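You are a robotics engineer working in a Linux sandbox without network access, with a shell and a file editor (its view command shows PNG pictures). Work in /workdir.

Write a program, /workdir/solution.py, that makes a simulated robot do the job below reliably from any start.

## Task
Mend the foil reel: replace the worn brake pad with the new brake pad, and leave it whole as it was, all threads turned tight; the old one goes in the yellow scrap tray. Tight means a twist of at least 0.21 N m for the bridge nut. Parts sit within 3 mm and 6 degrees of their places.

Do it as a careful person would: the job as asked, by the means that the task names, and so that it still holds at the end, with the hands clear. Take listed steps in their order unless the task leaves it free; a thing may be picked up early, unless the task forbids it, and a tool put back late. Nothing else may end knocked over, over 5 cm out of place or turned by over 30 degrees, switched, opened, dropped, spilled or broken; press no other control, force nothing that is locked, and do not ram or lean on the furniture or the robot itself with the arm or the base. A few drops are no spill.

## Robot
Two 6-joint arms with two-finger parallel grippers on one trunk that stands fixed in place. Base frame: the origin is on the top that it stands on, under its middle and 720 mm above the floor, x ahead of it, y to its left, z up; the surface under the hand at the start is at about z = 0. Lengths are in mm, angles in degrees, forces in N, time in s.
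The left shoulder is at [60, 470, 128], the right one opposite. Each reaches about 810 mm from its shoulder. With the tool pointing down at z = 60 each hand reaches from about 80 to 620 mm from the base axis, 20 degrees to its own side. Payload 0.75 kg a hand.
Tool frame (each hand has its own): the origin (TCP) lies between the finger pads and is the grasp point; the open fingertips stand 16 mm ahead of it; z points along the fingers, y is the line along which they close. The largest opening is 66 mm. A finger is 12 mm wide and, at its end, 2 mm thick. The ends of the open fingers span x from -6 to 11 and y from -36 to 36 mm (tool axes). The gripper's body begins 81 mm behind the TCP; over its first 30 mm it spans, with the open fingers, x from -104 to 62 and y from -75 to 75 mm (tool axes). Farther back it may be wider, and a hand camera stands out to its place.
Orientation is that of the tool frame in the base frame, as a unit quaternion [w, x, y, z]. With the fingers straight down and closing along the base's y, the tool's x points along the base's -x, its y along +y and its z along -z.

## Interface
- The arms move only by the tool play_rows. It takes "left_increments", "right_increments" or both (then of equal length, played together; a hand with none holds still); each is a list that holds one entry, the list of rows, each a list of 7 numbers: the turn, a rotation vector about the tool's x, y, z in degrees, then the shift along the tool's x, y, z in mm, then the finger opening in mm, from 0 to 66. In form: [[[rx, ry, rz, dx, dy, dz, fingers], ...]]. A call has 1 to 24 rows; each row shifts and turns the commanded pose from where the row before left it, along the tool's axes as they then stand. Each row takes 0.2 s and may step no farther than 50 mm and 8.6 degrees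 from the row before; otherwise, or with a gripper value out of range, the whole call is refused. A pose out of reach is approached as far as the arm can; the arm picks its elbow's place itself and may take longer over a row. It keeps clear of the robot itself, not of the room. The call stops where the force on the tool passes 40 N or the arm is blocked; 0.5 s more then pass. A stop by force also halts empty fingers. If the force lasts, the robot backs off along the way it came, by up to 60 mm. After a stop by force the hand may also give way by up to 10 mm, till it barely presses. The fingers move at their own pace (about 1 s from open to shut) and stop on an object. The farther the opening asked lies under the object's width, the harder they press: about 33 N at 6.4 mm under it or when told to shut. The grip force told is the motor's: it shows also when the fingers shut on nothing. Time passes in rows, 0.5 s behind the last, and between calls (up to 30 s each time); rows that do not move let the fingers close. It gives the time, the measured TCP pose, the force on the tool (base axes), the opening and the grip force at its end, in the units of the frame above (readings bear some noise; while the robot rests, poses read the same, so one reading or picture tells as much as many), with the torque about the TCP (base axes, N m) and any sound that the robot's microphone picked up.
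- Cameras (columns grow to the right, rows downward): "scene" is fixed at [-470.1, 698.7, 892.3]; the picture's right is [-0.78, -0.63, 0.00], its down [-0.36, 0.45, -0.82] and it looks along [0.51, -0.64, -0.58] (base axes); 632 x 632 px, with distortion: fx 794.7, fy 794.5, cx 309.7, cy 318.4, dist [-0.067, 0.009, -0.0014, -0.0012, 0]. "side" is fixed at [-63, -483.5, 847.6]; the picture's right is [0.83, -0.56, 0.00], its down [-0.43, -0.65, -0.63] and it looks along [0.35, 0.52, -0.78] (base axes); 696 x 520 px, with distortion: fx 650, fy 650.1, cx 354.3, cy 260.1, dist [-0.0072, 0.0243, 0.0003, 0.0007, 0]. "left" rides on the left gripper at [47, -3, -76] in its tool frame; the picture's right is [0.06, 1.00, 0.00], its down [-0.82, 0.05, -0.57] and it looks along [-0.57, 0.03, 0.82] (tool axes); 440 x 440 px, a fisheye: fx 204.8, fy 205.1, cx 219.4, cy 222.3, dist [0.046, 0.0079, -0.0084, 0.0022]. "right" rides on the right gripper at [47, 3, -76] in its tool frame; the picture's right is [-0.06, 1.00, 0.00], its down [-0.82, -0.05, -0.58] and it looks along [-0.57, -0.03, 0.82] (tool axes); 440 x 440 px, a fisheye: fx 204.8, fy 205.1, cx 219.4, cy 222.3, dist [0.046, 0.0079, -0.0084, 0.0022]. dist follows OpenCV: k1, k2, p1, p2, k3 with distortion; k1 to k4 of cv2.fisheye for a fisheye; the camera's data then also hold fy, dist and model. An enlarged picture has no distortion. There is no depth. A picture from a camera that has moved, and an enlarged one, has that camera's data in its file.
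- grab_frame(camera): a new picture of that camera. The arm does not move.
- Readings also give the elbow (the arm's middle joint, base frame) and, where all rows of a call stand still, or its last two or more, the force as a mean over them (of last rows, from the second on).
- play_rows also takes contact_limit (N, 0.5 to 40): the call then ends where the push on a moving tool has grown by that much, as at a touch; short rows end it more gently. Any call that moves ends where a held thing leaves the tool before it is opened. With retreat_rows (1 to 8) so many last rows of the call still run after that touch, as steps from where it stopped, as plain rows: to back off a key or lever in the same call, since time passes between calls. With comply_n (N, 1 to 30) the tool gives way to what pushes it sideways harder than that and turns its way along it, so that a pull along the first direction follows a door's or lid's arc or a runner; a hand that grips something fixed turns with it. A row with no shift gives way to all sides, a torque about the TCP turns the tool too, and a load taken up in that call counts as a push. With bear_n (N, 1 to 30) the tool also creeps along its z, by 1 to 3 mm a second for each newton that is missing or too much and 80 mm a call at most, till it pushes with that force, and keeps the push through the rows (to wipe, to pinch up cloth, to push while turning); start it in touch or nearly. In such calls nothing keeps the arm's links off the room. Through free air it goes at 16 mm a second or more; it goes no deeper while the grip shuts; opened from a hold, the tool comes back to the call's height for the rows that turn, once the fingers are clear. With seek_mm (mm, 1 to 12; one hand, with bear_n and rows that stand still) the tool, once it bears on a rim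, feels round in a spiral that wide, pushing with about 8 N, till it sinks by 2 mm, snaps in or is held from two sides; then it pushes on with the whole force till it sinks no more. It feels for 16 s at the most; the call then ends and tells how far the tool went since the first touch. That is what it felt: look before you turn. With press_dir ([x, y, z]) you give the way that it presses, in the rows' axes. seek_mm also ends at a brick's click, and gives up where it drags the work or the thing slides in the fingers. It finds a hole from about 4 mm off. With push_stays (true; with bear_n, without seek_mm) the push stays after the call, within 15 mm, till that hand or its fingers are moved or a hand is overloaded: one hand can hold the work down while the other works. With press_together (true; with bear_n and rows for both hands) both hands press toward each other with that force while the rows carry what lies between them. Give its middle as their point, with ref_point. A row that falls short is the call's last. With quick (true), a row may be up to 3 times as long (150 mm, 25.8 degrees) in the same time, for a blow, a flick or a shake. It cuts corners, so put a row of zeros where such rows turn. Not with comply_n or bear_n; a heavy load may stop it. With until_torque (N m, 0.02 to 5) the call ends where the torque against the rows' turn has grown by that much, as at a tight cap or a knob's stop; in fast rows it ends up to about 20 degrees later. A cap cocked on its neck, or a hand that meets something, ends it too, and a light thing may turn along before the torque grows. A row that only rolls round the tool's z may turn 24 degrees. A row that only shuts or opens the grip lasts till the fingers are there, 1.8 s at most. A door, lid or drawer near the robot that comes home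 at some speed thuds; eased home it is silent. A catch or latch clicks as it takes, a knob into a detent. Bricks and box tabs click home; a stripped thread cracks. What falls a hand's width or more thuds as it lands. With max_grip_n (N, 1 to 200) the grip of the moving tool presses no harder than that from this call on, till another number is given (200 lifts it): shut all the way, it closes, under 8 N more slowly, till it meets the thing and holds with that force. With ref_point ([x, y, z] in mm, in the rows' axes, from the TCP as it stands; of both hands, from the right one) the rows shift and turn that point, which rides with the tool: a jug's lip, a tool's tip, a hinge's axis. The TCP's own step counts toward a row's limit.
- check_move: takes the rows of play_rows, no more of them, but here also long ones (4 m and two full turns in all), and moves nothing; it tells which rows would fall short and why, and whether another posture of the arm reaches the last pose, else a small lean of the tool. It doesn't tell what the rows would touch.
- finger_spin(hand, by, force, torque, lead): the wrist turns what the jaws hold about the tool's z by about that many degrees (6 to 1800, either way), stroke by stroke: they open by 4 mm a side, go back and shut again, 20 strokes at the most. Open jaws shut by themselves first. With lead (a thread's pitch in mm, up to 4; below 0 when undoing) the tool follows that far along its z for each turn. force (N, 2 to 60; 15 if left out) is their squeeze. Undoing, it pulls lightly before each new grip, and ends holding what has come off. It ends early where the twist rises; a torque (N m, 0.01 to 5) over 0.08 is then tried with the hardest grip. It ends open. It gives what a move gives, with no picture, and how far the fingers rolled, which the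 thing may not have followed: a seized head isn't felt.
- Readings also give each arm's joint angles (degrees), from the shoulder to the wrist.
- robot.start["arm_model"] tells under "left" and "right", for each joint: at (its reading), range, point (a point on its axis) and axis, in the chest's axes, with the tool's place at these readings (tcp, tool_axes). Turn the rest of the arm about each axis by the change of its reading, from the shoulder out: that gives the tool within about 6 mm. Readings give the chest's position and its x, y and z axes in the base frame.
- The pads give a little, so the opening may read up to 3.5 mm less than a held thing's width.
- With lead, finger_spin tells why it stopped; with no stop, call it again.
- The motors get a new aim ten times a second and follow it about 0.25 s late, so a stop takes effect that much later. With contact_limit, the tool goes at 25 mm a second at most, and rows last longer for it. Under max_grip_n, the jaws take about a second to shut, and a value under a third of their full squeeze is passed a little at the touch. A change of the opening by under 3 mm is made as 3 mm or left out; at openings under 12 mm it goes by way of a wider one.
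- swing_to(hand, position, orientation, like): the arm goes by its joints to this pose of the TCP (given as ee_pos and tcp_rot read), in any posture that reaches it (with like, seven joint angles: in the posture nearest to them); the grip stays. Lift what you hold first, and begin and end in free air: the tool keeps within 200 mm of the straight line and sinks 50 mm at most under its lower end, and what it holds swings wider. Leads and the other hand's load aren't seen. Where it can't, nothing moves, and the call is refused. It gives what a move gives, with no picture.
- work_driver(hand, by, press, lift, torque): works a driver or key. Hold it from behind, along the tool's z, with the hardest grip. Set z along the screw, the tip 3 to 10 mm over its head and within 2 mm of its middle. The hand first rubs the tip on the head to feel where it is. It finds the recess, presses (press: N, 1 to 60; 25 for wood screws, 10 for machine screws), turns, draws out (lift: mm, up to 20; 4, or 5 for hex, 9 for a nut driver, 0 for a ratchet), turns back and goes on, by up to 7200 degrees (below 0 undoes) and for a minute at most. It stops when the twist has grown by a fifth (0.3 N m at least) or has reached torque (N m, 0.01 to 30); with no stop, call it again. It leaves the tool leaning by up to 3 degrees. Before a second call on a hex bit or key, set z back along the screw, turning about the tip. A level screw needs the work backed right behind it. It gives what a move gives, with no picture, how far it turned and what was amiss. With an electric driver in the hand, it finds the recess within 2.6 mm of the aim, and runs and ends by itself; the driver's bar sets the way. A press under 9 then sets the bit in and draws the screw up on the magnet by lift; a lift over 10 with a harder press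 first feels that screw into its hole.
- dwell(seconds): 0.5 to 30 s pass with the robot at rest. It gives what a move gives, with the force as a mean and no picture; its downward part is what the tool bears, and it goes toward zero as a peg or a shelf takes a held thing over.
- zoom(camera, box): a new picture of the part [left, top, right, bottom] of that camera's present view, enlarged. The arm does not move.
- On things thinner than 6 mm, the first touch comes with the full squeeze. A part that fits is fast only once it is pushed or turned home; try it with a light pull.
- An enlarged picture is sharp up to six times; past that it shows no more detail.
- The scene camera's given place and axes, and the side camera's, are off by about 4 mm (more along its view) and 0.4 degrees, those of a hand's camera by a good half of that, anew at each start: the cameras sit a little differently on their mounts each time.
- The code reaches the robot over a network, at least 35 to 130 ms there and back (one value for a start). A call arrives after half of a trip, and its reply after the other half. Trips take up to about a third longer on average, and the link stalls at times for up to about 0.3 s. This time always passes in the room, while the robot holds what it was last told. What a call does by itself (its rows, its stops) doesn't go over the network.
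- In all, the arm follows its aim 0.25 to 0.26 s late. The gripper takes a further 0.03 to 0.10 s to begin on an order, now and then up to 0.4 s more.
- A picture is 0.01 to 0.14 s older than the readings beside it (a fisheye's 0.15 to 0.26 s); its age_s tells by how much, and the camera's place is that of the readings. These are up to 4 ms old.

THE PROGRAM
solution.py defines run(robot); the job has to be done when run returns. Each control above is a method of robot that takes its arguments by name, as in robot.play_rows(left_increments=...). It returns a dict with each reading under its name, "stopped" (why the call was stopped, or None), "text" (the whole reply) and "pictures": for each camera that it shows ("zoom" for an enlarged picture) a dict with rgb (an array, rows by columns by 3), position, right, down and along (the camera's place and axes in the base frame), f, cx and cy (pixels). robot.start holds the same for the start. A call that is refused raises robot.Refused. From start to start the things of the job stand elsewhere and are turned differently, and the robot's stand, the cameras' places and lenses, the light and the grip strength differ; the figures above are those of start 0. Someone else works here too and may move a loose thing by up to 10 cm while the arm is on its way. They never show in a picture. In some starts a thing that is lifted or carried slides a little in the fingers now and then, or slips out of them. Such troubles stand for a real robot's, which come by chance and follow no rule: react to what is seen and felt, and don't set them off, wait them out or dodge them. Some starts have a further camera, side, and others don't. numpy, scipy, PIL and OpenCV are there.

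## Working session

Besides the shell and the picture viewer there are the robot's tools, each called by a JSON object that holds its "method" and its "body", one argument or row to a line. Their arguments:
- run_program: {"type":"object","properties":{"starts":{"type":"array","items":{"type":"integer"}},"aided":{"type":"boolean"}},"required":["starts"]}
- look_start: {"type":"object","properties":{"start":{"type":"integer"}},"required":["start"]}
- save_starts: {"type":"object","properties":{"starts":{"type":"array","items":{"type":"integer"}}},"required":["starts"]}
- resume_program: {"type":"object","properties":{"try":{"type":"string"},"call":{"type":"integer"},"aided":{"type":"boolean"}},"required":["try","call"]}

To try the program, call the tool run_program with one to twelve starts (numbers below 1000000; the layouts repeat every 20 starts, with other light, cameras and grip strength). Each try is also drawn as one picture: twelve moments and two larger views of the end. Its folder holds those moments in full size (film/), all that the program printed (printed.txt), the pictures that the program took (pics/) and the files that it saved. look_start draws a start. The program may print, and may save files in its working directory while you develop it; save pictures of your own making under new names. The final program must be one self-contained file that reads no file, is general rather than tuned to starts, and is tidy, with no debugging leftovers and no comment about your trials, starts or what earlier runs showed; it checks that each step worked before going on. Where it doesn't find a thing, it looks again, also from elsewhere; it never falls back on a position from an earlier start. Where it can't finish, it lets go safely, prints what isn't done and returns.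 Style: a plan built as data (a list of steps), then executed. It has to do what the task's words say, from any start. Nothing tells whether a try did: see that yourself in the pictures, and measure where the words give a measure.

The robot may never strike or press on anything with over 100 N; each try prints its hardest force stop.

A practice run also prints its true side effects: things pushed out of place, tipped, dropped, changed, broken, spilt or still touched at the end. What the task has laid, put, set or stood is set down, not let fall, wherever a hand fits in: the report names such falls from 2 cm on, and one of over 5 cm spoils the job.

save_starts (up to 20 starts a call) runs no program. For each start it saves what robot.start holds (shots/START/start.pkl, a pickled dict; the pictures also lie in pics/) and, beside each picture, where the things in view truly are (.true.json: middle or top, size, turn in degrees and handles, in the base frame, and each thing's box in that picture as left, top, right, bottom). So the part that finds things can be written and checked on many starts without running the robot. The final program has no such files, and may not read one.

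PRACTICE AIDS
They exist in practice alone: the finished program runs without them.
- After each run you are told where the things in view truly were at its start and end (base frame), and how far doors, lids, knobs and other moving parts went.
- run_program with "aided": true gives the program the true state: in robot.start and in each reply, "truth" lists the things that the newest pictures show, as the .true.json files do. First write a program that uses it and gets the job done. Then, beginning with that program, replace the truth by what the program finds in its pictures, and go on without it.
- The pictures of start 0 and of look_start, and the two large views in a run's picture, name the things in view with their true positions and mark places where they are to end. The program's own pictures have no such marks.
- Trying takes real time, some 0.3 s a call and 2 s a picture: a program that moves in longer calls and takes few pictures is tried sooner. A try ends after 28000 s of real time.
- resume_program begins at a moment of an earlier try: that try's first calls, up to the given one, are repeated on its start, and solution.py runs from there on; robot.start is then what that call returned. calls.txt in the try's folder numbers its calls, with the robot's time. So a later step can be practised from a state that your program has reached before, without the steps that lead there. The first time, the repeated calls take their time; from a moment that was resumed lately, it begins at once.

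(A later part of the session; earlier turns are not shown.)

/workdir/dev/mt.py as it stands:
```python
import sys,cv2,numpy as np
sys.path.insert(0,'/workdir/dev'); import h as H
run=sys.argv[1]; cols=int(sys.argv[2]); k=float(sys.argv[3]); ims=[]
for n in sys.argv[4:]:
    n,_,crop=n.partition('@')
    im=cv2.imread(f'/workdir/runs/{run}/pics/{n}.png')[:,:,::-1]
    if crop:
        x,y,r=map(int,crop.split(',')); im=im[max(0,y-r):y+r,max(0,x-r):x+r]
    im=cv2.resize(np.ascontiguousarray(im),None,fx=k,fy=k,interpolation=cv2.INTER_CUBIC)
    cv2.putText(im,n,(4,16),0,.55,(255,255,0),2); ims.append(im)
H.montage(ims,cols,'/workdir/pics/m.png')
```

View /workdir/pics/m.png

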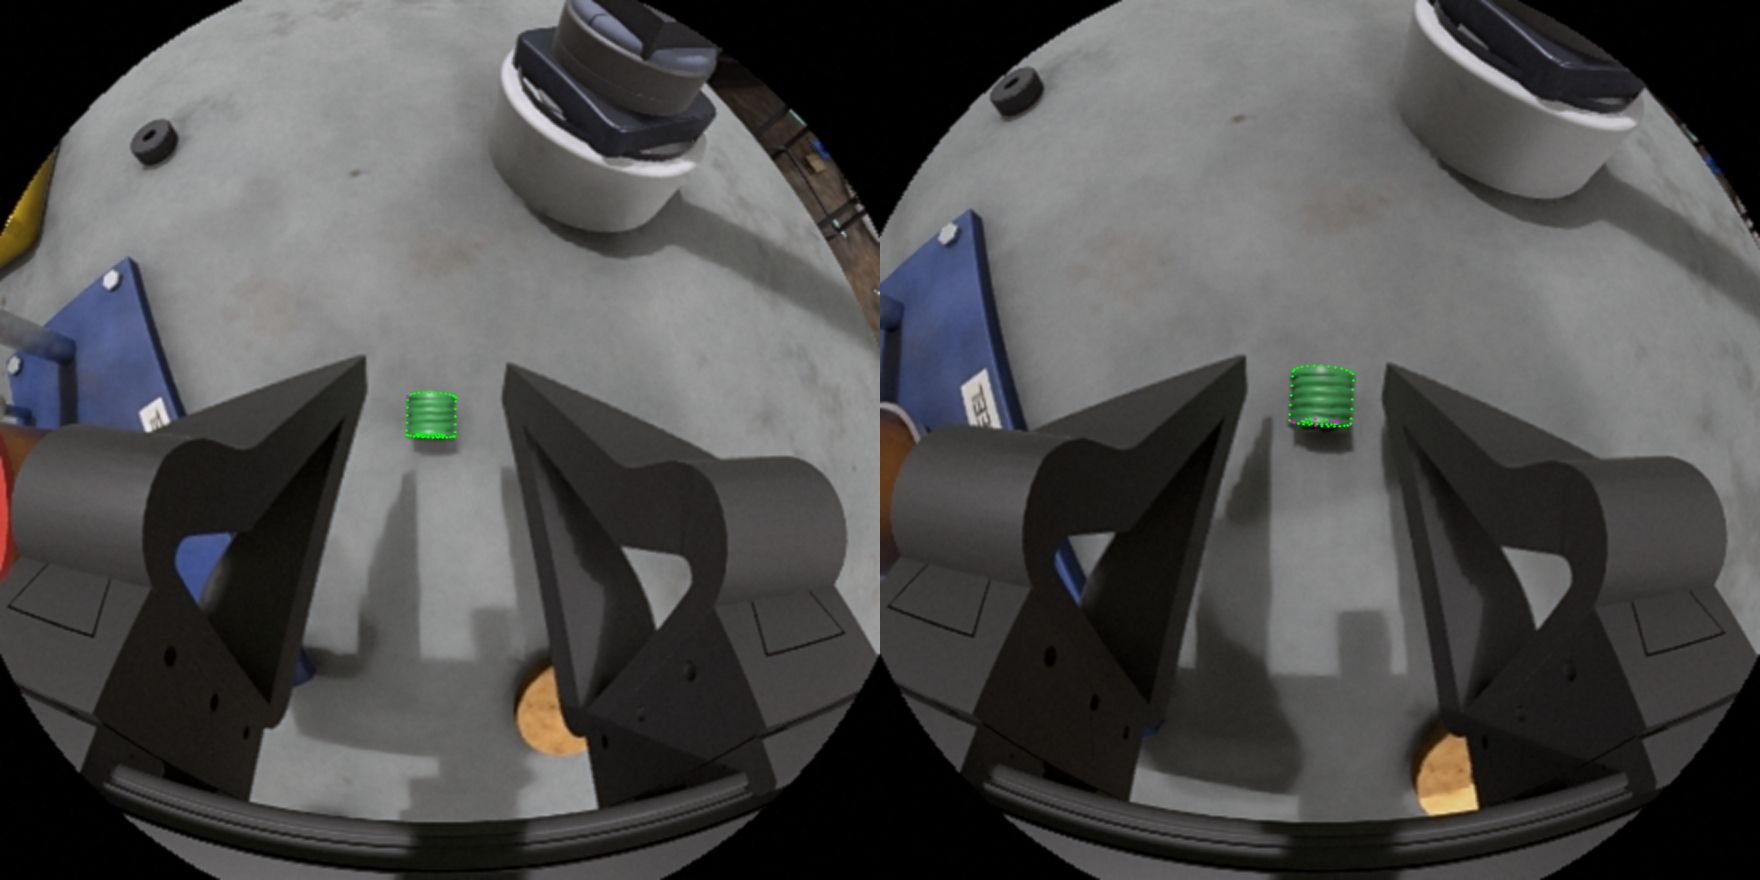

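```bash
cd /workdir/runs; grep -h -E " sight (spring|hub|flange|foil roll|left nut|right nut)" 044_*/log.txt | grep -E ", (8[0-9]|9[0-9]|1[0-9][0-9])\)" | awk '{print}' | sed -E 's/^#[0-9]+ sight //' | sort -s -k1,2 | cut -c1-200 | sed -E 's/\(\[[0-9.]+, -?[0-9.]+, 129.0\], -90.0, 0\),? ?//' | head -90
```

```text
flange [-0.1 -0.1 -0.5 0.2 -0.3 0.1] [396.6 415.2 14.2 -0.2 179.3 0.2] T[([395.0, 409.0, 7.0], 91.0, 180)] sup 0.84 n 89
flange [-0.3 -0.2 0.3 -0.2 0.4 0.0] [411.6 -304.5 18.3 0.1 -179.1 0.6] T[([406.0, -305.0, 7.0], -15.0, 180)] sup 0.75 n 89
flange [0.1 0.2 0.4 -0.1 -0.0 0.0] [287.7 373.1 15.0 0.0 -180.0 0.5] T[([287.0, 371.0, 7.0], -101.0, 180)] sup 0.85 n 89
flange [0.1 0.6 0.7 -0.1 -0.4 0.0] [396.6 415.3 14.7 -0.0 179.6 -0.2] T[([395.0, 409.0, 7.0], 91.0, 180)] sup 0.85 n 89
flange [0.4 0.1 -0.1 -0.3 -0.1 -0.1] [189.7 262.4 15.3 0.0 179.6 -0.7] T[([187.0, 271.0, 7.0], 149.0, 180)] sup 0.85 n 89
flange [0.5 0.2 1.4 -0.1 -0.3 -0.0] [189.3 262.3 15.4 -0.1 179.7 -0.2] T[([187.0, 271.0, 7.0], 149.0, 180)] sup 0.83 n 89
flange [0.6 -0.1 0.6 -0.3 0.0 0.0] [287.6 372.9 14.6 0.0 -180.0 0.4] T[([287.0, 371.0, 7.0], -101.0, 180)] sup 0.85 n 89
flange [1.5 -0.1 4.0 -0.1 0.5 0.0] [411.9 -304.3 18.0 0.0 -179.5 0.2] T[([406.0, -305.0, 7.0], -15.0, 180)] sup 0.75 n 89
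foil roll [-1.2 -0.8 -0.8 -0.4 0.2 0.2] [286.2 -440.7 26.2 -47.6 81.1 47.2] T[([295.0, -419.0, 27.0], 151.0, 90)] sup 0.76 n 88
foil roll [-0.1 0.0 0.0 -0.2 0.1 -0.0] [286.1 -440.7 26.2 -47.7 81.3 47.1] T[([295.0, -419.0, 27.0], 151.0, 90)] sup 0.76 n 88
foil roll [-0.5 -0.3 -0.7 -0.2 0.1 0.2] [350.5 254.1 26.3 -46.9 81.2 46.6] T[([360.0, 280.0, 27.0], 150.0, 90)] sup 0.82 n 88
foil roll [0.2 0.3 0.0 0.1 -0.1 -0.0] [350.7 254.4 26.3 -46.8 81.1 46.7] T[([360.0, 280.0, 27.0], 150.0, 90)] sup 0.82 n 88
foil roll [-0.7 -1.0 -1.5 -0.3 0.2 0.1] [383.2 -399.9 25.5 -47.1 81.2 46.7] T[([391.0, -379.0, 27.0], 150.0, 90)] sup 0.79 n 88
foil roll [-0.2 -0.1 0.2 -0.1 0.1 -0.0] [383.1 -400.0 25.7 -47.1 81.4 46.7] T[([391.0, -379.0, 27.0], 150.0, 90)] sup 0.79 n 88
foil roll [-0.6 -0.2 -1.0 -0.1 -0.1 0.0] [293.8 -364.1 26.0 -90.8 52.5 90.6] T[([277.0, -344.0, 27.0], -150.0, 90)] sup 0.81 n 88
foil roll [-0.0 -0.0 0.2 -0.1 -0.1 0.0] [293.8 -364.1 26.1 -90.9 52.5 90.5] T[([277.0, -344.0, 27.0], -150.0, 90)] sup 0.81 n 90
foil roll [-0.3 -0.5 -2.5 -0.2 0.1 0.2] [395.1 178.3 24.5 -59.0 75.6 58.7] T[([401.0, 214.0, 27.0], -13.0, 90)] sup 0.78 n 88
foil roll [0.2 -0.0 0.2 -0.2 0.0 0.0] [395.3 178.3 24.7 -59.1 75.7 58.7] T[([401.0, 214.0, 27.0], -13.0, 90)] sup 0.79 n 88
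hub [-0.1 0.1 -0.0 0.1 -0.2 -0.1] [108.9 117.2 28.7 -35.8 105.8 25.0] T[([126.0, 132.0, 19.0], 131.0, 110)] sup 0.70 n 125
hub [-0.1 1.2 1.1 -0.9 -0.4 -0.0] [404.9 -443.6 29.0 -105.0 67.5 72.4] T[([387.0, -423.0, 20.0], -163.0, 110)] sup 0.67 n 122
hub [-0.4 -2.3 -0.9 0.4 -0.2 -0.0] [144.7 -54.2 28.2 -54.0 99.1 38.1] T[([158.0, -28.0, 20.0], 167.0, 110)] sup 0.72 n 130
hub [-1.0 -0.1 -1.6 -0.7 0.4 -0.1] [386.1 408.5 27.5 -53.7 100.6 37.1] T[([397.0, 427.0, 20.0], 134.0, 110)] sup 0.71 n 139
hub [-1.0 0.2 -1.6 -0.0 -0.0 -0.4] [320.1 334.8 27.5 7.0 109.8 -4.9] T[([343.0, 342.0, 20.0], -69.0, 110)] sup 0.71 n 128
hub [0.4 0.7 0.9 -0.9 0.6 0.0] [145.1 -53.5 29.0 -54.6 100.1 37.7] T[([158.0, -28.0, 20.0], 167.0, 110)] sup 0.69 n 123
hub [0.5 0.1 1.1 -0.5 0.3 -0.0] [386.5 408.6 28.5 -54.0 101.1 36.8] T[([397.0, 427.0, 20.0], 134.0, 110)] sup 0.68 n 126
hub [0.6 0.6 -0.3 -0.3 0.4 0.1] [109.0 117.1 28.7 -36.0 106.0 25.0] T[([126.0, 132.0, 19.0], 131.0, 110)] sup 0.71 n 129
hub [0.6 -0.2 -1.2 0.2 0.1 -0.7] [405.0 -444.8 27.9 -104.2 66.9 73.2] T[([387.0, -423.0, 20.0], -163.0, 110)] sup 0.69 n 127
hub [0.7 -0.1 1.8 0.1 0.4 0.0] [320.8 334.8 29.3 7.0 110.2 -4.8] T[([343.0, 342.0, 20.0], -69.0, 110)] sup 0.60 n 123
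left nut [-1.0 -0.2 -0.8 0.0 0.2 0.7] [210.7 139.1 12.7 0.5 -89.8 0.5] T[([203.0, 134.0, 14.0], 90.0, 90), ] sup 0.83 n 63
left nut [-0.3 0.0 0.3 -0.0 0.4 0.1] [210.4 139.1 13.0 0.6 -89.4 0.6] T[([203.0, 134.0, 14.0], 90.0, 90), ] sup 0.78 n 63
left nut [0.1 -0.2 1.4 -0.0 0.4 -0.0] [204.6 139.5 1.4 -0.0 0.4 0.1] T[([203.0, 135.0, 7.0], 43.0, 180), ] sup 0.76 n 72
left nut [0.4 -0.2 -1.9 -0.2 0.1 0.0] [205.0 139.3 -0.5 -0.2 0.5 0.1] T[([203.0, 135.0, 7.0], 43.0, 180), ] sup 0.71 n 72
left nut [0.4 -1.7 0.7 0.1 -0.1 -0.0] [283.5 34.1 135.7 0.1 179.9 0.1] T[([280.0, 30.0, 129.0], 44.0, 180), ] sup 0.80 n 28
left nut [-0.0 0.1 -0.1 0.1 -0.1 -0.0] [283.4 34.2 135.7 0.1 179.8 0.3] T[([280.0, 30.0, 129.0], 44.0, 180), ] sup 0.80 n 28
left nut [0.3 -0.2 3.7 -0.1 0.0 0.0] [201.0 140.8 16.7 0.1 -180.0 0.1] T[([200.0, 136.0, 7.0], 45.0, 180), ] sup 0.77 n 55
left nut [-0.1 0.2 -0.1 -0.0 -0.0 0.0] [200.9 141.0 16.6 -0.1 180.0 -0.2] T[([200.0, 136.0, 7.0], 45.0, 180), ] sup 0.80 n 55
left nut [-1.2 -0.1 -0.4 0.0 0.3 1.2] [211.0 139.9 13.1 0.6 -89.7 0.6] T[([203.0, 135.0, 14.0], -90.0, 90), ] sup 0.82 n 63
left nut [-0.2 -0.5 -0.3 -0.0 0.3 0.1] [210.8 139.4 12.8 0.7 -89.4 0.7] T[([203.0, 135.0, 14.0], -90.0, 90), ] sup 0.80 n 63
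left nut [-0.8 0.3 -1.2 0.1 0.2 -0.5] [150.3 214.1 12.3 -110.8 28.5 111.3] T[([143.0, 210.0, 14.0], 61.0, 90), ] sup 0.74 n 63
left nut [-0.3 -0.2 -0.2 0.2 0.3 -0.2] [150.0 213.9 12.1 -110.3 28.6 111.5] T[([143.0, 210.0, 14.0], 61.0, 90), ] sup 0.82 n 63
left nut [-0.0 0.3 0.7 -0.2 0.1 -0.0] [146.8 216.8 0.7 -0.2 0.1 0.1] T[([146.0, 209.0, 7.0], 16.0, 180), ] sup 0.78 n 73
left nut [0.1 -0.7 -1.0 0.2 -0.4 0.0] [146.9 216.1 -0.3 -0.0 -0.3 0.1] T[([146.0, 209.0, 7.0], 16.0, 180), ] sup 0.71 n 72
left nut [-0.3 -0.1 -1.4 -0.1 -0.1 -0.0] [180.0 37.9 133.6 -0.2 179.9 -0.1] T[([180.0, 31.0, 129.0], -145.0, 180), ] sup 0.83 n 27
left nut [0.3 -0.0 0.2 -0.1 -0.0 0.0] [180.3 37.9 133.8 -0.2 179.9 -0.2] T[([180.0, 31.0, 129.0], -145.0, 180), ] sup 0.85 n 27
left nut [0.2 0.1 3.1 -0.0 -0.0 -0.0] [122.8 222.6 16.1 0.0 180.0 -0.0] T[([122.0, 215.0, 7.0], 166.0, 180), ] sup 0.82 n 55
left nut [0.1 0.2 0.0 -0.0 -0.1 0.0] [122.8 222.8 16.2 0.0 179.9 -0.1] T[([122.0, 215.0, 7.0], 166.0, 180), ] sup 0.81 n 55
left nut [-0.2 -0.2 -0.8 -0.2 -0.4 0.3] [129.9 212.9 12.7 -111.8 28.4 111.0] T[([123.0, 209.0, 14.0], -119.0, 90), ] sup 0.79 n 63
left nut [0.4 -0.6 -0.6 -0.1 -0.1 -0.1] [130.3 212.3 12.0 -111.9 28.5 110.7] T[([123.0, 209.0, 14.0], -119.0, 90), ] sup 0.78 n 63
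right nut [0.6 -2.4 -0.8 0.0 0.0 -0.2] [299.9 -150.6 12.7 -70.3 68.6 70.4] T[([301.0, -144.0, 14.0], -180.0, 90)] sup 0.81 n 63
right nut [0.1 -0.1 0.1 0.3 0.0 -1.9] [300.0 -150.7 12.7 -68.7 69.3 69.1] T[([301.0, -144.0, 14.0], -180.0, 90)] sup 0.79 n 63
right nut [0.1 -0.8 1.3 -0.2 -0.3 -0.0] [300.8 -160.7 1.3 -0.2 -0.3 -0.1] T[([303.0, -162.0, 7.0], 40.0, 180)] sup 0.73 n 72
right nut [-0.1 0.1 -0.1 0.3 -0.4 0.0] [300.7 -160.6 1.2 0.1 -0.7 -0.1] T[([303.0, -162.0, 7.0], 40.0, 180)] sup 0.73 n 72
right nut [0.0 -0.5 -0.9 0.0 0.1 0.0] [227.5 -28.8 134.1 -0.1 -179.9 -0.0] T[([230.0, -30.0, 129.0], 42.0, 180)] sup 0.76 n 28
right nut [-0.1 0.2 -0.5 0.0 0.1 0.0] [227.4 -28.6 133.6 -0.1 -179.8 -0.1] T[([230.0, -30.0, 129.0], 42.0, 180)] sup 0.76 n 28
right nut [0.2 -1.0 0.9 0.0 0.0 -0.0] [299.4 -142.4 13.9 -0.1 -180.0 -0.0] T[([302.0, -144.0, 7.0], 43.0, 180)] sup 0.81 n 55
right nut [-0.5 -0.2 0.4 0.0 0.0 -0.0] [298.9 -142.6 14.3 -0.1 -180.0 -0.1] T[([302.0, -144.0, 7.0], 43.0, 180)] sup 0.79 n 55
right nut [-0.1 -0.5 0.8 -0.1 0.0 1.1] [300.4 -150.6 14.3 -69.0 69.6 68.8] T[([303.0, -145.0, 14.0], 0.0, 90)] sup 0.75 n 63
right nut [0.2 0.2 -0.7 0.4 -0.0 -0.1] [300.5 -150.5 13.6 -68.7 69.4 68.9] T[([303.0, -145.0, 14.0], 0.0, 90)] sup 0.75 n 63
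right nut [-0.2 -0.4 0.5 0.3 0.6 -2.9] [128.3 -203.5 14.0 -109.1 30.3 110.4] T[([123.0, -200.0, 14.0], 60.0, 90)] sup 0.61 n 63
right nut [-0.1 -0.1 -0.3 0.1 0.2 1.2] [128.2 -203.6 13.6 -109.6 29.1 111.3] T[([123.0, -200.0, 14.0], 60.0, 90)] sup 0.67 n 63
right nut [-0.4 0.2 1.2 -0.0 0.2 0.2] [116.9 -205.0 14.7 -8.0 90.0 7.9] T[([124.0, -204.0, 14.0], -80.0, 90)] sup 0.72 n 63
right nut [0.3 0.1 -0.1 0.0 -0.2 -0.0] [117.3 -204.9 14.6 -7.9 89.8 7.9] T[([124.0, -204.0, 14.0], -80.0, 90)] sup 0.73 n 63
right nut [-0.7 -0.0 3.3 -0.3 -0.3 0.0] [122.7 -198.7 3.3 -0.3 -0.3 0.0] T[([124.0, -199.0, 7.0], 32.0, 180)] sup 0.78 n 71
right nut [0.3 -0.2 -1.5 0.3 -0.2 0.0] [123.0 -198.9 1.8 -0.0 -0.5 0.0] T[([124.0, -199.0, 7.0], 32.0, 180)] sup 0.72 n 71
right nut [0.5 -1.2 -0.4 0.2 0.2 0.0] [180.2 -80.1 134.6 0.4 -179.8 -0.3] T[([181.0, -80.0, 129.0], 32.0, 180)] sup 0.81 n 36
right nut [-0.1 0.2 -0.1 0.2 0.2 -0.0] [180.1 -79.9 134.5 0.3 -179.6 -0.7] T[([181.0, -80.0, 129.0], 32.0, 180)] sup 0.83 n 33
right nut [0.6 0.5 1.8 -0.0 -0.0 -0.0] [378.4 -301.7 14.8 0.2 180.0 -0.0] T[([377.0, -303.0, 7.0], 42.0, 180)] sup 0.77 n 55
right nut [-0.1 -0.2 -0.0 -0.0 0.0 -0.0] [378.3 -301.9 14.8 0.2 180.0 -0.1] T[([377.0, -303.0, 7.0], 42.0, 180)] sup 0.75 n 55
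right nut [-0.6 -0.4 -2.0 0.0 -0.0 0.1] [376.0 -307.4 11.5 -46.5 81.0 46.5] T[([379.0, -302.0, 14.0], 149.0, 90)] sup 0.77 n 63
right nut [0.4 -0.6 0.3 0.1 -0.1 0.2] [376.4 -308.0 11.7 -46.6 80.8 46.7] T[([379.0, -302.0, 14.0], 149.0, 90)] sup 0.82 n 63
spring [-0.1 -1.3 -0.6 0.5 -0.3 0.9] [374.7 -288.0 8.8 -47.2 80.1 47.6] T[([373.0, -282.0, 9.0], 150.0, 90)] sup 0.66 n 59
spring [-0.3 -1.1 -0.4 0.5 -0.3 1.1] [371.7 -287.5 9.0 -47.1 80.1 47.6] T[([370.0, -282.0, 9.0], 151.0, 90)] sup 0.69 n 59
spring [-0.5 -1.6 -0.6 0.7 -0.4 0.4] [376.8 -285.9 8.8 -47.2 79.9 47.8] T[([375.0, -281.0, 9.0], 149.0, 90)] sup 0.75 n 59
spring [-0.5 -0.4 -0.3 0.0 0.3 0.3] [150.8 -222.8 9.1 0.3 90.3 -0.3] T[([165.0, -214.0, 9.0], 91.0, 90)] sup 0.78 n 59
spring [-0.6 -1.6 -3.2 -0.7 0.4 0.9] [134.1 76.8 6.2 -46.6 81.9 46.0] T[([137.0, 88.0, 9.0], 150.0, 90)] sup 0.78 n 59
spring [-0.6 0.3 -0.1 -0.5 0.3 0.2] [215.7 290.7 8.5 -48.0 81.6 47.1] T[([218.0, 297.0, 9.0], -31.0, 90)] sup 0.73 n 59
spring [-0.8 -0.6 -2.1 -0.6 -0.0 -0.3] [299.7 150.1 6.8 -70.5 69.1 69.9] T[([298.0, 155.0, 9.0], 1.0, 90)] sup 0.72 n 59
spring [-1.1 -1.4 -3.9 -0.2 0.1 -0.4] [133.0 75.4 2.3 -46.5 82.2 45.6] T[([137.0, 88.0, 9.0], 150.0, 90)] sup 0.70 n 59
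spring [-11.1 16.5 -0.2 -0.0 0.0 0.9] [375.6 -268.8 9.2 -113.9 24.4 113.9] T[([324.0, -228.0, 9.0], -91.0, 90)] sup 0.09 n 59
spring [0.2 -0.5 0.2 0.4 -0.3 -1.1] [376.9 -286.5 9.0 -46.1 79.8 47.1] T[([375.0, -281.0, 9.0], 149.0, 90)] sup 0.68 n 59
spring [0.3 -0.2 0.1 -0.0 -0.1 -0.4] [151.1 -223.0 9.2 0.7 90.1 -0.7] T[([165.0, -214.0, 9.0], 91.0, 90)] sup 0.76 n 59
spring [0.7 -0.0 0.4 -0.0 0.0 0.2] [372.4 -287.6 9.4 -47.3 80.0 47.8] T[([370.0, -282.0, 9.0], 151.0, 90)] sup 0.72 n 59
spring [0.8 0.1 0.7 -0.1 0.1 -0.6] [375.5 -287.9 9.5 -46.8 80.4 47.2] T[([373.0, -282.0, 9.0], 150.0, 90)] sup 0.70 n 59
spring [0.8 -0.5 -0.9 -0.4 0.3 1.9] [216.3 290.4 8.5 -47.5 81.1 47.1] T[([218.0, 297.0, 9.0], -31.0, 90)] sup 0.79 n 59
spring [1.2 0.3 -0.5 0.1 0.0 0.7] [300.5 150.7 8.9 -70.2 68.5 70.4] T[([298.0, 155.0, 9.0], 1.0, 90)] sup 0.75 n 59
```

```bash
cd /workdir; python dev/mt.py 044_start314 3 1 297_scene 298_side 300_right 302_right 306_left
```

```text
(no output)
```

View /workdir/pics/m.png

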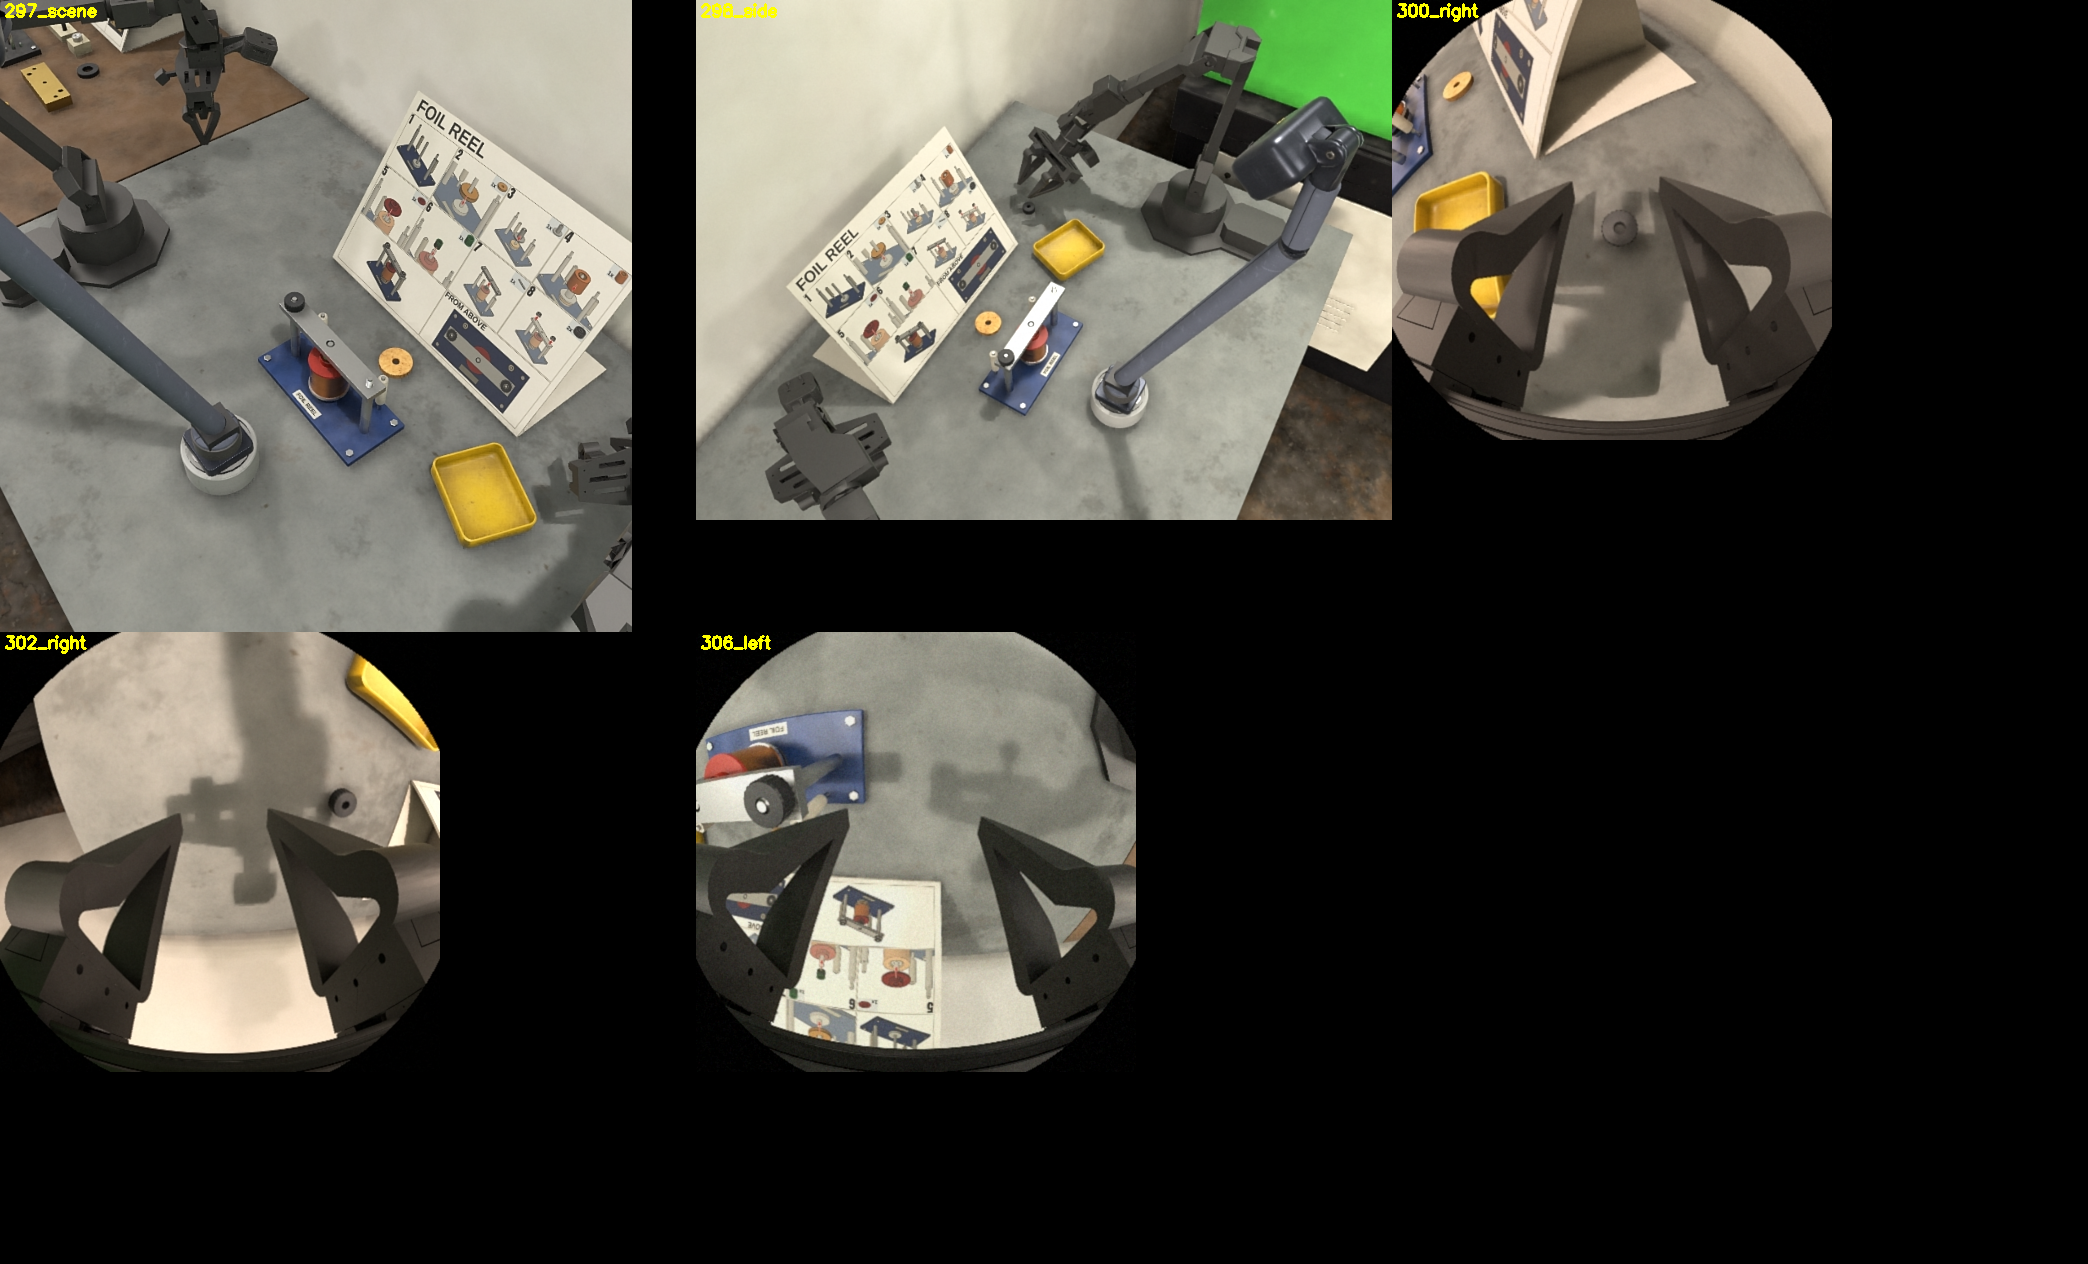

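```bash
cd /workdir/runs; grep -l -E "left the tool|has left the fingers" */printed.txt */log.txt 2>/dev/null | cut -d/ -f1 | sort -u | tr '\n' ' '; echo; for d in $(grep -l -E "left the tool|has left the fingers" */log.txt | cut -d/ -f1); do echo "== $d"; grep -E -B1 -A4 "PRINT.*(left the tool|has left the fingers)" $d/log.txt | grep -v -E " (learn|way) " | cut -c1-190; done | head -150
```

```text
012_start6 022_start0 022_start12 023_start102 023_start108 023_start111 023_start114 023_start115 023_start119 024_start123 024_start129 026_start130 027_start142 030_start142 034_start179 041_start210 042_start231 042_start234 042_start238 044_start301 044_start313 044_start316 
== 022_start0
#591 clamp right nut 26.80 26.50
#592 PRINT bring right nut reel: the right arm was stopped in row 7 (right hand): the held thing left the tool
#598 search right nut 4 0.67 [316.0 -234.2 0.0 0.0 0.0 0.0] T[([280.0, 30.0, 128.0], -109.0, 0), ([312.0, -236.0, 7.0], 145.0, 0)]
#598 take right nut right 0.00 -20 -19.99 0.00 [41.7 2.9 113.7 2.5 63.9 62.4]
#600 sight right nut [0.9 0.4 0.0 0.1 -0.3 0.0] [316.9 -233.8 0.0 0.1 -0.3 0.0] T[([280.0, 30.0, 128.0], -109.0, 0), ([312.0, -236.0, 7.0], 145.0, 0)] sup 0.58 n 74
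== 022_start12
#274 clamp hub 23.10 29.00
#275 PRINT bring hub table: the left arm was stopped in row 9 (left hand): the held thing left the tool
#281 search hub 4 0.37 [383.1 179.0 0.0 0.0 0.0 0.0] T[([380.0, 50.0, 54.0], -96.0, 0)]
#281 search hub 4 0.50 [-9.0 28.5 0.0 0.0 0.0 0.1] T[([380.0, 50.0, 54.0], -96.0, 0)]
#281 ===== 8 ('bring', 'worn pad', 'tray') t 457.80 318.10 cpu 40.94
#281 take worn pad right 15.67 10 10.19 32.00 [67.2 41.1 44.4 -26.9 77.6 59.2]
== 023_start102
#113 pull 10 2.46
#114 PRINT bring left nut table: the left arm was stopped in row 6 (left hand): the held thing left the tool
#115 sweep left nut left 110 21.00 [74.7 19.8 76.2 11.5 98.3 -146.5] [74.5 -4.0 108.2 13.8 56.3 -42.9]
#119 sight left nut [-0.1 0.0 -0.6 -0.2 -0.1 0.0] [135.4 82.3 128.5 -0.2 -0.1 0.2] T[([130.0, 80.0, 135.0], -133.0, 0), ([130.0, -80.0, 129.0], -90.0, 0)] sup 0.62 n 73
--
#224 pull 10 2.72
#225 PRINT bring right nut table: the right arm was stopped in row 6 (right hand): the held thing left the tool
#227 sweep right nut right 130 26.00 [74.3 -7.3 113.4 14.4 49.6 -34.8] [74.6 25.0 69.4 11.2 107.6 -156.4]
#229 sight right nut [-0.4 -0.1 -3.8 -0.0 -0.1 -0.0] [135.6 -77.8 126.2 -0.0 -0.1 0.2] T[([278.0, 237.0, 7.0], 60.0, 0), ([130.0, -80.0, 132.0], -23.0, 0)] sup 0.55 n 73
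== 023_start108
#120 pull 10 2.31
#121 PRINT bring right nut table: the right arm was stopped in row 6 (right hand): the held thing left the tool
#123 sweep right nut right 310 0.00 [71.5 1.4 99.6 -2.2 78.9 151.6] [71.5 1.4 99.6 -2.3 78.9 -158.4]
#126 sight right nut [-0.1 0.2 0.0 -0.0 0.0 0.0] [179.6 -129.9 128.8 -0.0 0.0 -0.1] T[([136.0, 220.0, 7.0], -101.0, 0), ([180.0, -130.0, 135.0], 34.0, 0)] sup 0.62 n 72
#135 clamp right nut 26.90 27.40
== 023_start111
#344 clamp foil roll 53.40 27.50
#345 PRINT bring foil roll table: the left arm was stopped in row 9 (left hand): the held thing left the tool
#355 tip foil roll [-0.2 -0.3 0.3 0.7 -0.0 0.0] T[([230.0, 49.0, 57.0], -89.0, 0)] sup 0.81 n 97
#355 take foil roll left 11.88 0 -2.48 0.72 [69.8 21.0 67.7 -5.7 92.8 67.2]
--
#389 clamp hub 23.20 27.00
#390 PRINT bring hub table: the left arm was stopped in row 7 (left hand): the held thing left the tool
#400 tip hub [-0.1 0.2 0.4 0.2 -0.2 -0.0] T[([230.0, 50.0, 54.0], -89.0, 0)] sup 0.83 n 97
#400 take hub left 13.21 0 -2.48 0.25 [69.7 20.4 68.7 -5.6 91.9 67.2]
== 023_start114
#328 clamp new pad 48.60 32.50
#329 PRINT bring new pad reel: the left arm was stopped in row 9 (left hand): the held thing left the tool
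#339 tip new pad [-0.3 -0.1 3.6 -0.1 0.1 -0.0] T[([180.0, 0.0, 23.0], 4.0, 0)] sup 0.83 n 80
#339 take new pad right 15.98 110 110.10 16.91 [70.7 15.8 81.8 11.8 70.0 -44.1]
#342 sight new pad [1.9 -0.9 -2.4 1.0 0.2 -0.0] [185.4 0.1 19.2 0.9 0.3 0.1] T[([180.0, 0.0, 23.0], 4.0, 0)] sup 0.80 n 90
== 023_start115
#87 turn 130 True 130.02 128.54 [0.1 0.6 1.3 0.3 -0.1 0.0] 26.80 -0.11 [2.9, -9.3, -0.6] T[([130.0, 130.0, 133.0], -107.0, 0), ([130.0, -30.0, 129.0], -90.0, 0)]
#88 PRINT bring left nut table: the left arm was stopped in row 4 (left hand): the held thing left the tool
#90 sweep left nut left 130 14.00 [74.9 8.0 91.9 4.2 93.9 -155.5] [74.7 -9.4 112.7 5.2 65.3 -27.6]
#93 sight left nut [0.6 -0.7 -0.2 0.2 0.2 0.0] [133.8 137.4 128.3 0.2 0.2 0.0] T[([130.0, 130.0, 133.0], -112.0, 0), ([130.0, -30.0, 129.0], -90.0, 0)] sup 0.66 n 72
--
#116 pull 10 2.34
#117 PRINT bring left nut table: the left arm was stopped in row 1 (left hand): the held thing left the tool
#119 sweep left nut left 120 14.00 [73.7 7.2 93.0 6.2 92.7 33.0] [74.7 -9.4 112.7 5.2 65.2 152.3]
#121 sight left nut [-0.6 0.2 0.5 -0.2 -0.2 -0.0] [132.6 138.3 130.2 -0.2 -0.2 0.0] T[([130.0, 130.0, 135.0], -79.0, 0), ([130.0, -30.0, 129.0], -90.0, 0)] sup 0.68 n 68
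--
#135 pull 10 2.84
#136 PRINT bring left nut table: the left arm was stopped in row 6 (left hand): the held thing left the tool
#137 sweep left nut left 120 14.00 [73.7 7.2 93.0 6.2 92.7 -147.0] [74.7 -9.4 112.6 5.2 65.4 -27.6]
#140 sight left nut [0.5 -0.4 0.2 0.1 0.2 0.0] [133.8 137.7 130.2 0.1 0.2 0.0] T[([130.0, 130.0, 136.0], 157.0, 0), ([130.0, -30.0, 129.0], -90.0, 0)] sup 0.71 n 73
--
#948 clamp right nut 26.60 32.40
#949 PRINT tighten right nut: the right arm was stopped in row 4 (right hand): the held thing left the tool
#959 tip right nut [-0.5 -0.7 -5.7 1.7 -0.5 0.0] T[([130.0, 130.0, 128.0], -83.0, 0), ([130.0, -30.0, 128.0], -128.0, 0)] sup 0.65 n 71
#959 take right nut right 6.57 0 0.03 13.61 [73.5 17.8 77.7 16.0 87.1 68.7]
#961 sight right nut [-0.7 1.0 1.1 -0.1 -0.9 -0.0] [132.1 -21.6 125.4 1.6 -1.4 0.0] T[([130.0, 130.0, 128.0], -83.0, 0), ([130.0, -30.0, 128.0], -128.0, 0)] sup 0.78 n 68
--
#967 clamp right nut 26.40 33.20
#968 PRINT tighten right nut: the right arm was stopped in row 4 (right hand): the held thing left the tool
#978 tip right nut [-0.6 -0.5 -6.1 1.9 -1.2 -0.0] T[([130.0, 130.0, 128.0], -83.0, 0), ([130.0, -30.0, 128.0], -128.0, 0)] sup 0.68 n 71
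#978 take right nut right 7.16 0 0.05 12.96 [73.8 17.6 77.9 15.4 86.6 69.0]
#980 sight right nut [0.1 1.1 0.8 -0.2 -0.4 -0.0] [132.8 -21.3 124.7 1.6 -1.6 0.0] T[([130.0, 130.0, 128.0], -83.0, 0), ([130.0, -30.0, 128.0], -128.0, 0)] sup 0.78 n 68
--
#989 clamp right nut 26.40 32.80
#990 PRINT tighten right nut: the right arm was stopped in row 4 (right hand): the held thing left the tool
#1000 tip right nut [-0.4 -0.7 -5.3 2.4 -1.6 -0.0] T[([130.0, 130.0, 128.0], -83.0, 0), ([130.0, -30.0, 128.0], -128.0, 0)] sup 0.69 n 72
#1000 take right nut right 7.30 0 0.06 12.66 [73.9 17.0 78.7 15.2 85.8 68.9]
#1002 sight right nut [-0.7 1.3 0.4 -0.2 -0.4 -0.0] [132.2 -21.3 125.1 2.2 -2.0 0.0] T[([130.0, 130.0, 128.0], -83.0, 0), ([130.0, -30.0, 128.0], -128.0, 0)] sup 0.78 n 68
--
#1009 clamp right nut 26.80 27.00
#1010 PRINT tighten right nut: the right arm was stopped in row 4 (right hand): the held thing left the tool
#1020 tip right nut [-0.7 -0.5 -6.3 2.1 -1.2 0.0] T[([130.0, 130.0, 128.0], -83.0, 0), ([130.0, -30.0, 128.0], -128.0, 0)] sup 0.66 n 70
#1020 take right nut right 7.14 0 0.05 12.95 [73.8 17.4 78.2 15.5 86.3 68.9]
#1022 sight right nut [-0.2 1.2 1.2 -0.1 -0.4 -0.0] [132.4 -21.3 124.9 2.0 -1.7 0.0] T[([130.0, 130.0, 128.0], -83.0, 0), ([130.0, -30.0, 128.0], -128.0, 0)] sup 0.76 n 68
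--
#1031 clamp right nut 26.80 27.10
#1032 PRINT tighten right nut: the right arm was stopped in row 4 (right hand): the held thing left the tool
#1042 tip right nut [-0.6 -0.5 -5.9 2.4 -0.7 0.0] T[([130.0, 130.0, 128.0], -83.0, 0), ([130.0, -30.0, 128.0], -128.0, 0)] sup 0.68 n 71
#1042 take right nut right 6.46 0 0.04 13.55 [73.5 17.3 78.4 16.1 86.2 68.4]
#1044 sight right nut [-0.3 1.2 0.8 -0.2 -0.5 -0.0] [132.4 -21.2 124.9 2.2 -1.1 0.0] T[([130.0, 130.0, 128.0], -83.0, 0), ([130.0, -30.0, 128.0], -128.0, 0)] sup 0.77 n 68
--
#1054 clamp right nut 26.80 26.90
#1055 PRINT tighten right nut: the right arm was stopped in row 4 (right hand): the held thing left the tool
#1055 PRINT Not done: tighten right nut; rest
#1055 put right nut table right 3.69 -30 [220.0 -140.0 0.0 0.0 0.0 -30.0] -30.00 [54.5 5.8 110.9 18.0 65.7 74.2]
#1057 PRINT bring right nut table: the right nut has left the fingers
#1063 search right nut 4 0.42 [264.6 -255.4 0.0 0.0 0.0 -0.0] T[([130.0, 130.0, 128.0], -83.0, 0), ([130.0, -30.0, 128.0], -128.0, 0)]
#1065 search right nut 1 0.15 [285.9 -261.9 0.0 0.0 0.0 -0.0] T[([130.0, 130.0, 128.0], -83.0, 0), ([130.0, -30.0, 128.0], -128.0, 0)]
#1065 search right nut 4 0.40 [133.7 10.2 7.5 0.0 0.0 0.0] T[([130.0, 130.0, 128.0], -83.0, 0), ([130.0, -30.0, 128.0], -128.0, 0)]
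== 023_start119
#95 pull 10 2.57
#96 PRINT bring left nut table: the left arm was stopped in row 5 (left hand): the held thing left the tool
#98 sweep left nut left 110 21.00 [74.9 20.6 76.0 9.2 99.6 -142.5] [74.8 -3.3 108.2 11.2 57.4 -38.7]
#102 sight left nut [0.2 -0.5 -1.7 -0.0 0.1 0.0] [132.0 76.2 127.6 -0.0 0.1 -0.0] T[([130.0, 80.0, 134.0], 3.0, 0), ([130.0, -80.0, 129.0], -90.0, 0)] sup 0.63 n 73
--
#120 pull 10 2.17
#121 PRINT bring left nut table: the left arm was stopped in row 6 (left hand): the held thing left the tool
#123 sweep left nut left 100 21.00 [73.6 18.9 78.5 11.6 96.9 45.8] [74.7 -3.2 108.1 11.4 57.5 141.2]
#125 sight left nut [-0.7 -0.1 2.2 0.1 0.2 0.0] [131.1 76.6 131.0 0.1 0.2 -0.0] T[([130.0, 80.0, 135.0], -23.0, 0), ([130.0, -80.0, 129.0], -90.0, 0)] sup 0.72 n 63
--
#142 pull 10 2.56
#143 PRINT bring left nut table: the left arm was stopped in row 6 (left hand): the held thing left the tool
#145 sweep left nut left 100 21.00 [73.6 18.9 78.6 11.6 96.8 -134.3] [74.7 -3.2 108.1 11.3 57.6 -38.8]
#148 sight left nut [0.0 -0.3 -0.5 -0.1 -0.0 0.0] [131.9 76.4 129.5 -0.1 -0.0 -0.0] T[([130.0, 80.0, 136.0], -179.0, 0), ([130.0, -80.0, 129.0], -90.0, 0)] sup 0.59 n 73
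== 024_start123
#554 clamp left nut 26.90 26.40
#555 PRINT tighten left nut: the left arm was stopped in row 12 (left hand): the held thing left the tool
#557 sweep left nut left 310 0.00 [57.2 9.1 89.6 0.4 80.7 -164.5] [57.2 9.1 89.6 0.4 80.7 145.5]
#560 tip left nut [-0.1 -0.7 1.3 2.5 -0.1 0.0] T[([280.0, 130.0, 128.0], -63.0, 0), ([334.0, 339.0, 7.0], -46.0, 0)] sup 0.75 n 71
#564 clamp left nut 27.10 26.80
== 024_start129
#562 clamp right nut 26.20 32.50
#563 PRINT bring right nut reel: the right arm was stopped in row 5 (right hand): the held thing left the tool
#570 search right nut 4 0.69 [257.5 -199.9 0.0 0.0 0.0 -0.0] T[([230.0, 80.0, 128.0], -61.0, 0), ([254.0, -203.0, 7.0], -157.0, 0)]
#572 search right nut 1 0.71 [257.4 -200.3 0.0 0.0 0.0 -0.0] T[([230.0, 80.0, 128.0], -61.0, 0), ([254.0, -203.0, 7.0], -157.0, 0)]
#572 take right nut right 0.00 0 -0.02 0.00 [55.3 1.0 116.6 -2.9 62.1 53.2]
#574 sight right nut [-1.0 0.2 2.8 0.0 -0.1 -0.0] [256.4 -200.1 2.8 0.0 -0.1 -0.0] T[([230.0, 80.0, 128.0], -61.0, 0), ([254.0, -203.0, 7.0], -157.0, 0)] sup 0.68 n 72
== 026_start130
#95 clamp left nut 26.60 32.50
#96 PRINT bring left nut table: the left arm was stopped in row 5 (left hand): the held thing left the tool
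#98 sweep left nut left 310 0.00 [73.7 19.8 74.4 0.1 88.0 -152.4] [73.7 19.8 74.4 0.2 88.0 157.6]
#100 tip left nut [0.0 -0.2 1.0 0.9 1.0 -0.0] T[([180.0, 30.0, 136.0], -14.0, 0), ([180.0, -130.0, 129.0], -90.0, 0)] sup 0.73 n 71
#107 clamp left nut 26.90 27.40
#108 PRINT bring left nut table: the left arm was stopped in row 5 (left hand): the held thing left the tool
#110 sweep left nut left 300 0.00 [73.7 19.8 74.3 0.1 88.1 -142.4] [73.7 19.9 74.3 0.2 88.1 157.6]
#112 tip left nut [0.1 -0.3 1.1 0.7 1.3 -0.0] T[([180.0, 30.0, 136.0], -14.0, 0), ([180.0, -130.0, 129.0], -90.0, 0)] sup 0.78 n 72
== 027_start142
#701 clamp bridge bar 30.30 31.40
#702 PRINT bring bridge bar reel: the left arm was stopped in row 7 (left hand): the held thing left the tool
#709 search bridge bar 4 False 0.80 [119.7 198.2 0.0 0.0 0.0 84.1] T[([110.0, 202.0, 5.0], 174.0, 0)]
#711 search bridge bar 1 False 0.83 [119.8 198.5 0.0 0.0 0.0 84.1] T[([110.0, 202.0, 5.0], 174.0, 0)]
#711 take bridge bar left 33.15 0 -10.66 36.76 [62.2 8.7 115.2 23.6 82.7 43.6]
#713 sight bridge bar [-0.7 -0.3 -0.1 0.1 -0.1 -0.0] [119.1 198.2 -0.1 0.1 0.0 -96.0] T[([110.0, 202.0, 5.0], 174.0, 0)] sup 0.82 n 163
== 030_start142
#760 clamp bridge bar 29.60 30.90
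#761 PRINT bar_test 45 0 0 45 0 20 45 0 35 45 0 50 45 8 35 45 8 50: the left arm was stopped in row 9 (left hand): the held thing left the tool
#764 take bridge bar left 15.26 0 24.59 36.00 [43.6 -8.2 136.7 34.9 68.1 48.7]
#766 sight bridge bar [0.8 1.8 0.9 0.1 -0.3 3.1] [143.8 244.0 0.9 0.3 -0.2 -62.3] T[([134.0, 247.0, 5.0], -152.0, 0)] sup 0.83 n 163
#768 sight bridge bar [-0.5 0.2 -0.5 -0.1 0.1 -0.0] [143.2 244.2 0.4 0.1 -0.2 -62.3] T[([134.0, 247.0, 5.0], -152.0, 0)] sup 0.84 n 163
#770 at [-0.1 0.5 -0.1 -0.1 -0.5 -0.2]
```

```bash
cd /workdir/runs; for d in 041_* 042_*; do echo "$d: $(grep -c . $d/printed.txt) $(grep -E 'left the|not where|binds|sticks|not go|not on' $d/printed.txt | cut -c1-90 | tr '\n' ';')"; done
```

```text
041_start201: 3 
041_start202: 4 bring spring reel: the spring is not where it was;
041_start203: 3 
041_start204: 3 
041_start205: 3 
041_start206: 3 
041_start207: 3 
041_start208: 4 bring foil roll reel: the foil roll is not where it was;
041_start209: 3 
041_start210: 6 bring foil roll table: the left arm was stopped in row 14 (left hand): the held thing left;bring hub table: the left arm was stopped in row 8 (left hand): the held thing left the to;bring flange reel: the flange sticks;
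041_start215: 3 
041_start219: 3 
042_start220: 3 
042_start222: 5 bring bridge bar table: the bridge bar binds on its studs;bring spring reel: the spring is not where it was;
042_start227: 4 bring spring reel: the spring is not where it was;
042_start231: 10 bring spring table: the left arm was stopped in row 6 (left hand): the held thing left the;bring left nut reel: the left arm was stopped in row 7 (left hand): the held thing left th;
042_start232: 3 
042_start233: 4 bring foil roll reel: the foil roll is not where it was;
042_start234: 4 bring bridge bar reel: the left arm was stopped in row 7 (left hand): the held thing left ;
042_start235: 3 
042_start236: 3 
042_start237: 3 
042_start238: 15 bring left nut table: the left arm was stopped in row 5 (left hand): the held thing left t;bring hub table: the left arm was stopped in row 16 (left hand): the held thing left the t;bring left nut reel: the left nut is not on its seat;tighten left nut: the left nut is not on its seat;
042_start239: 4 
```

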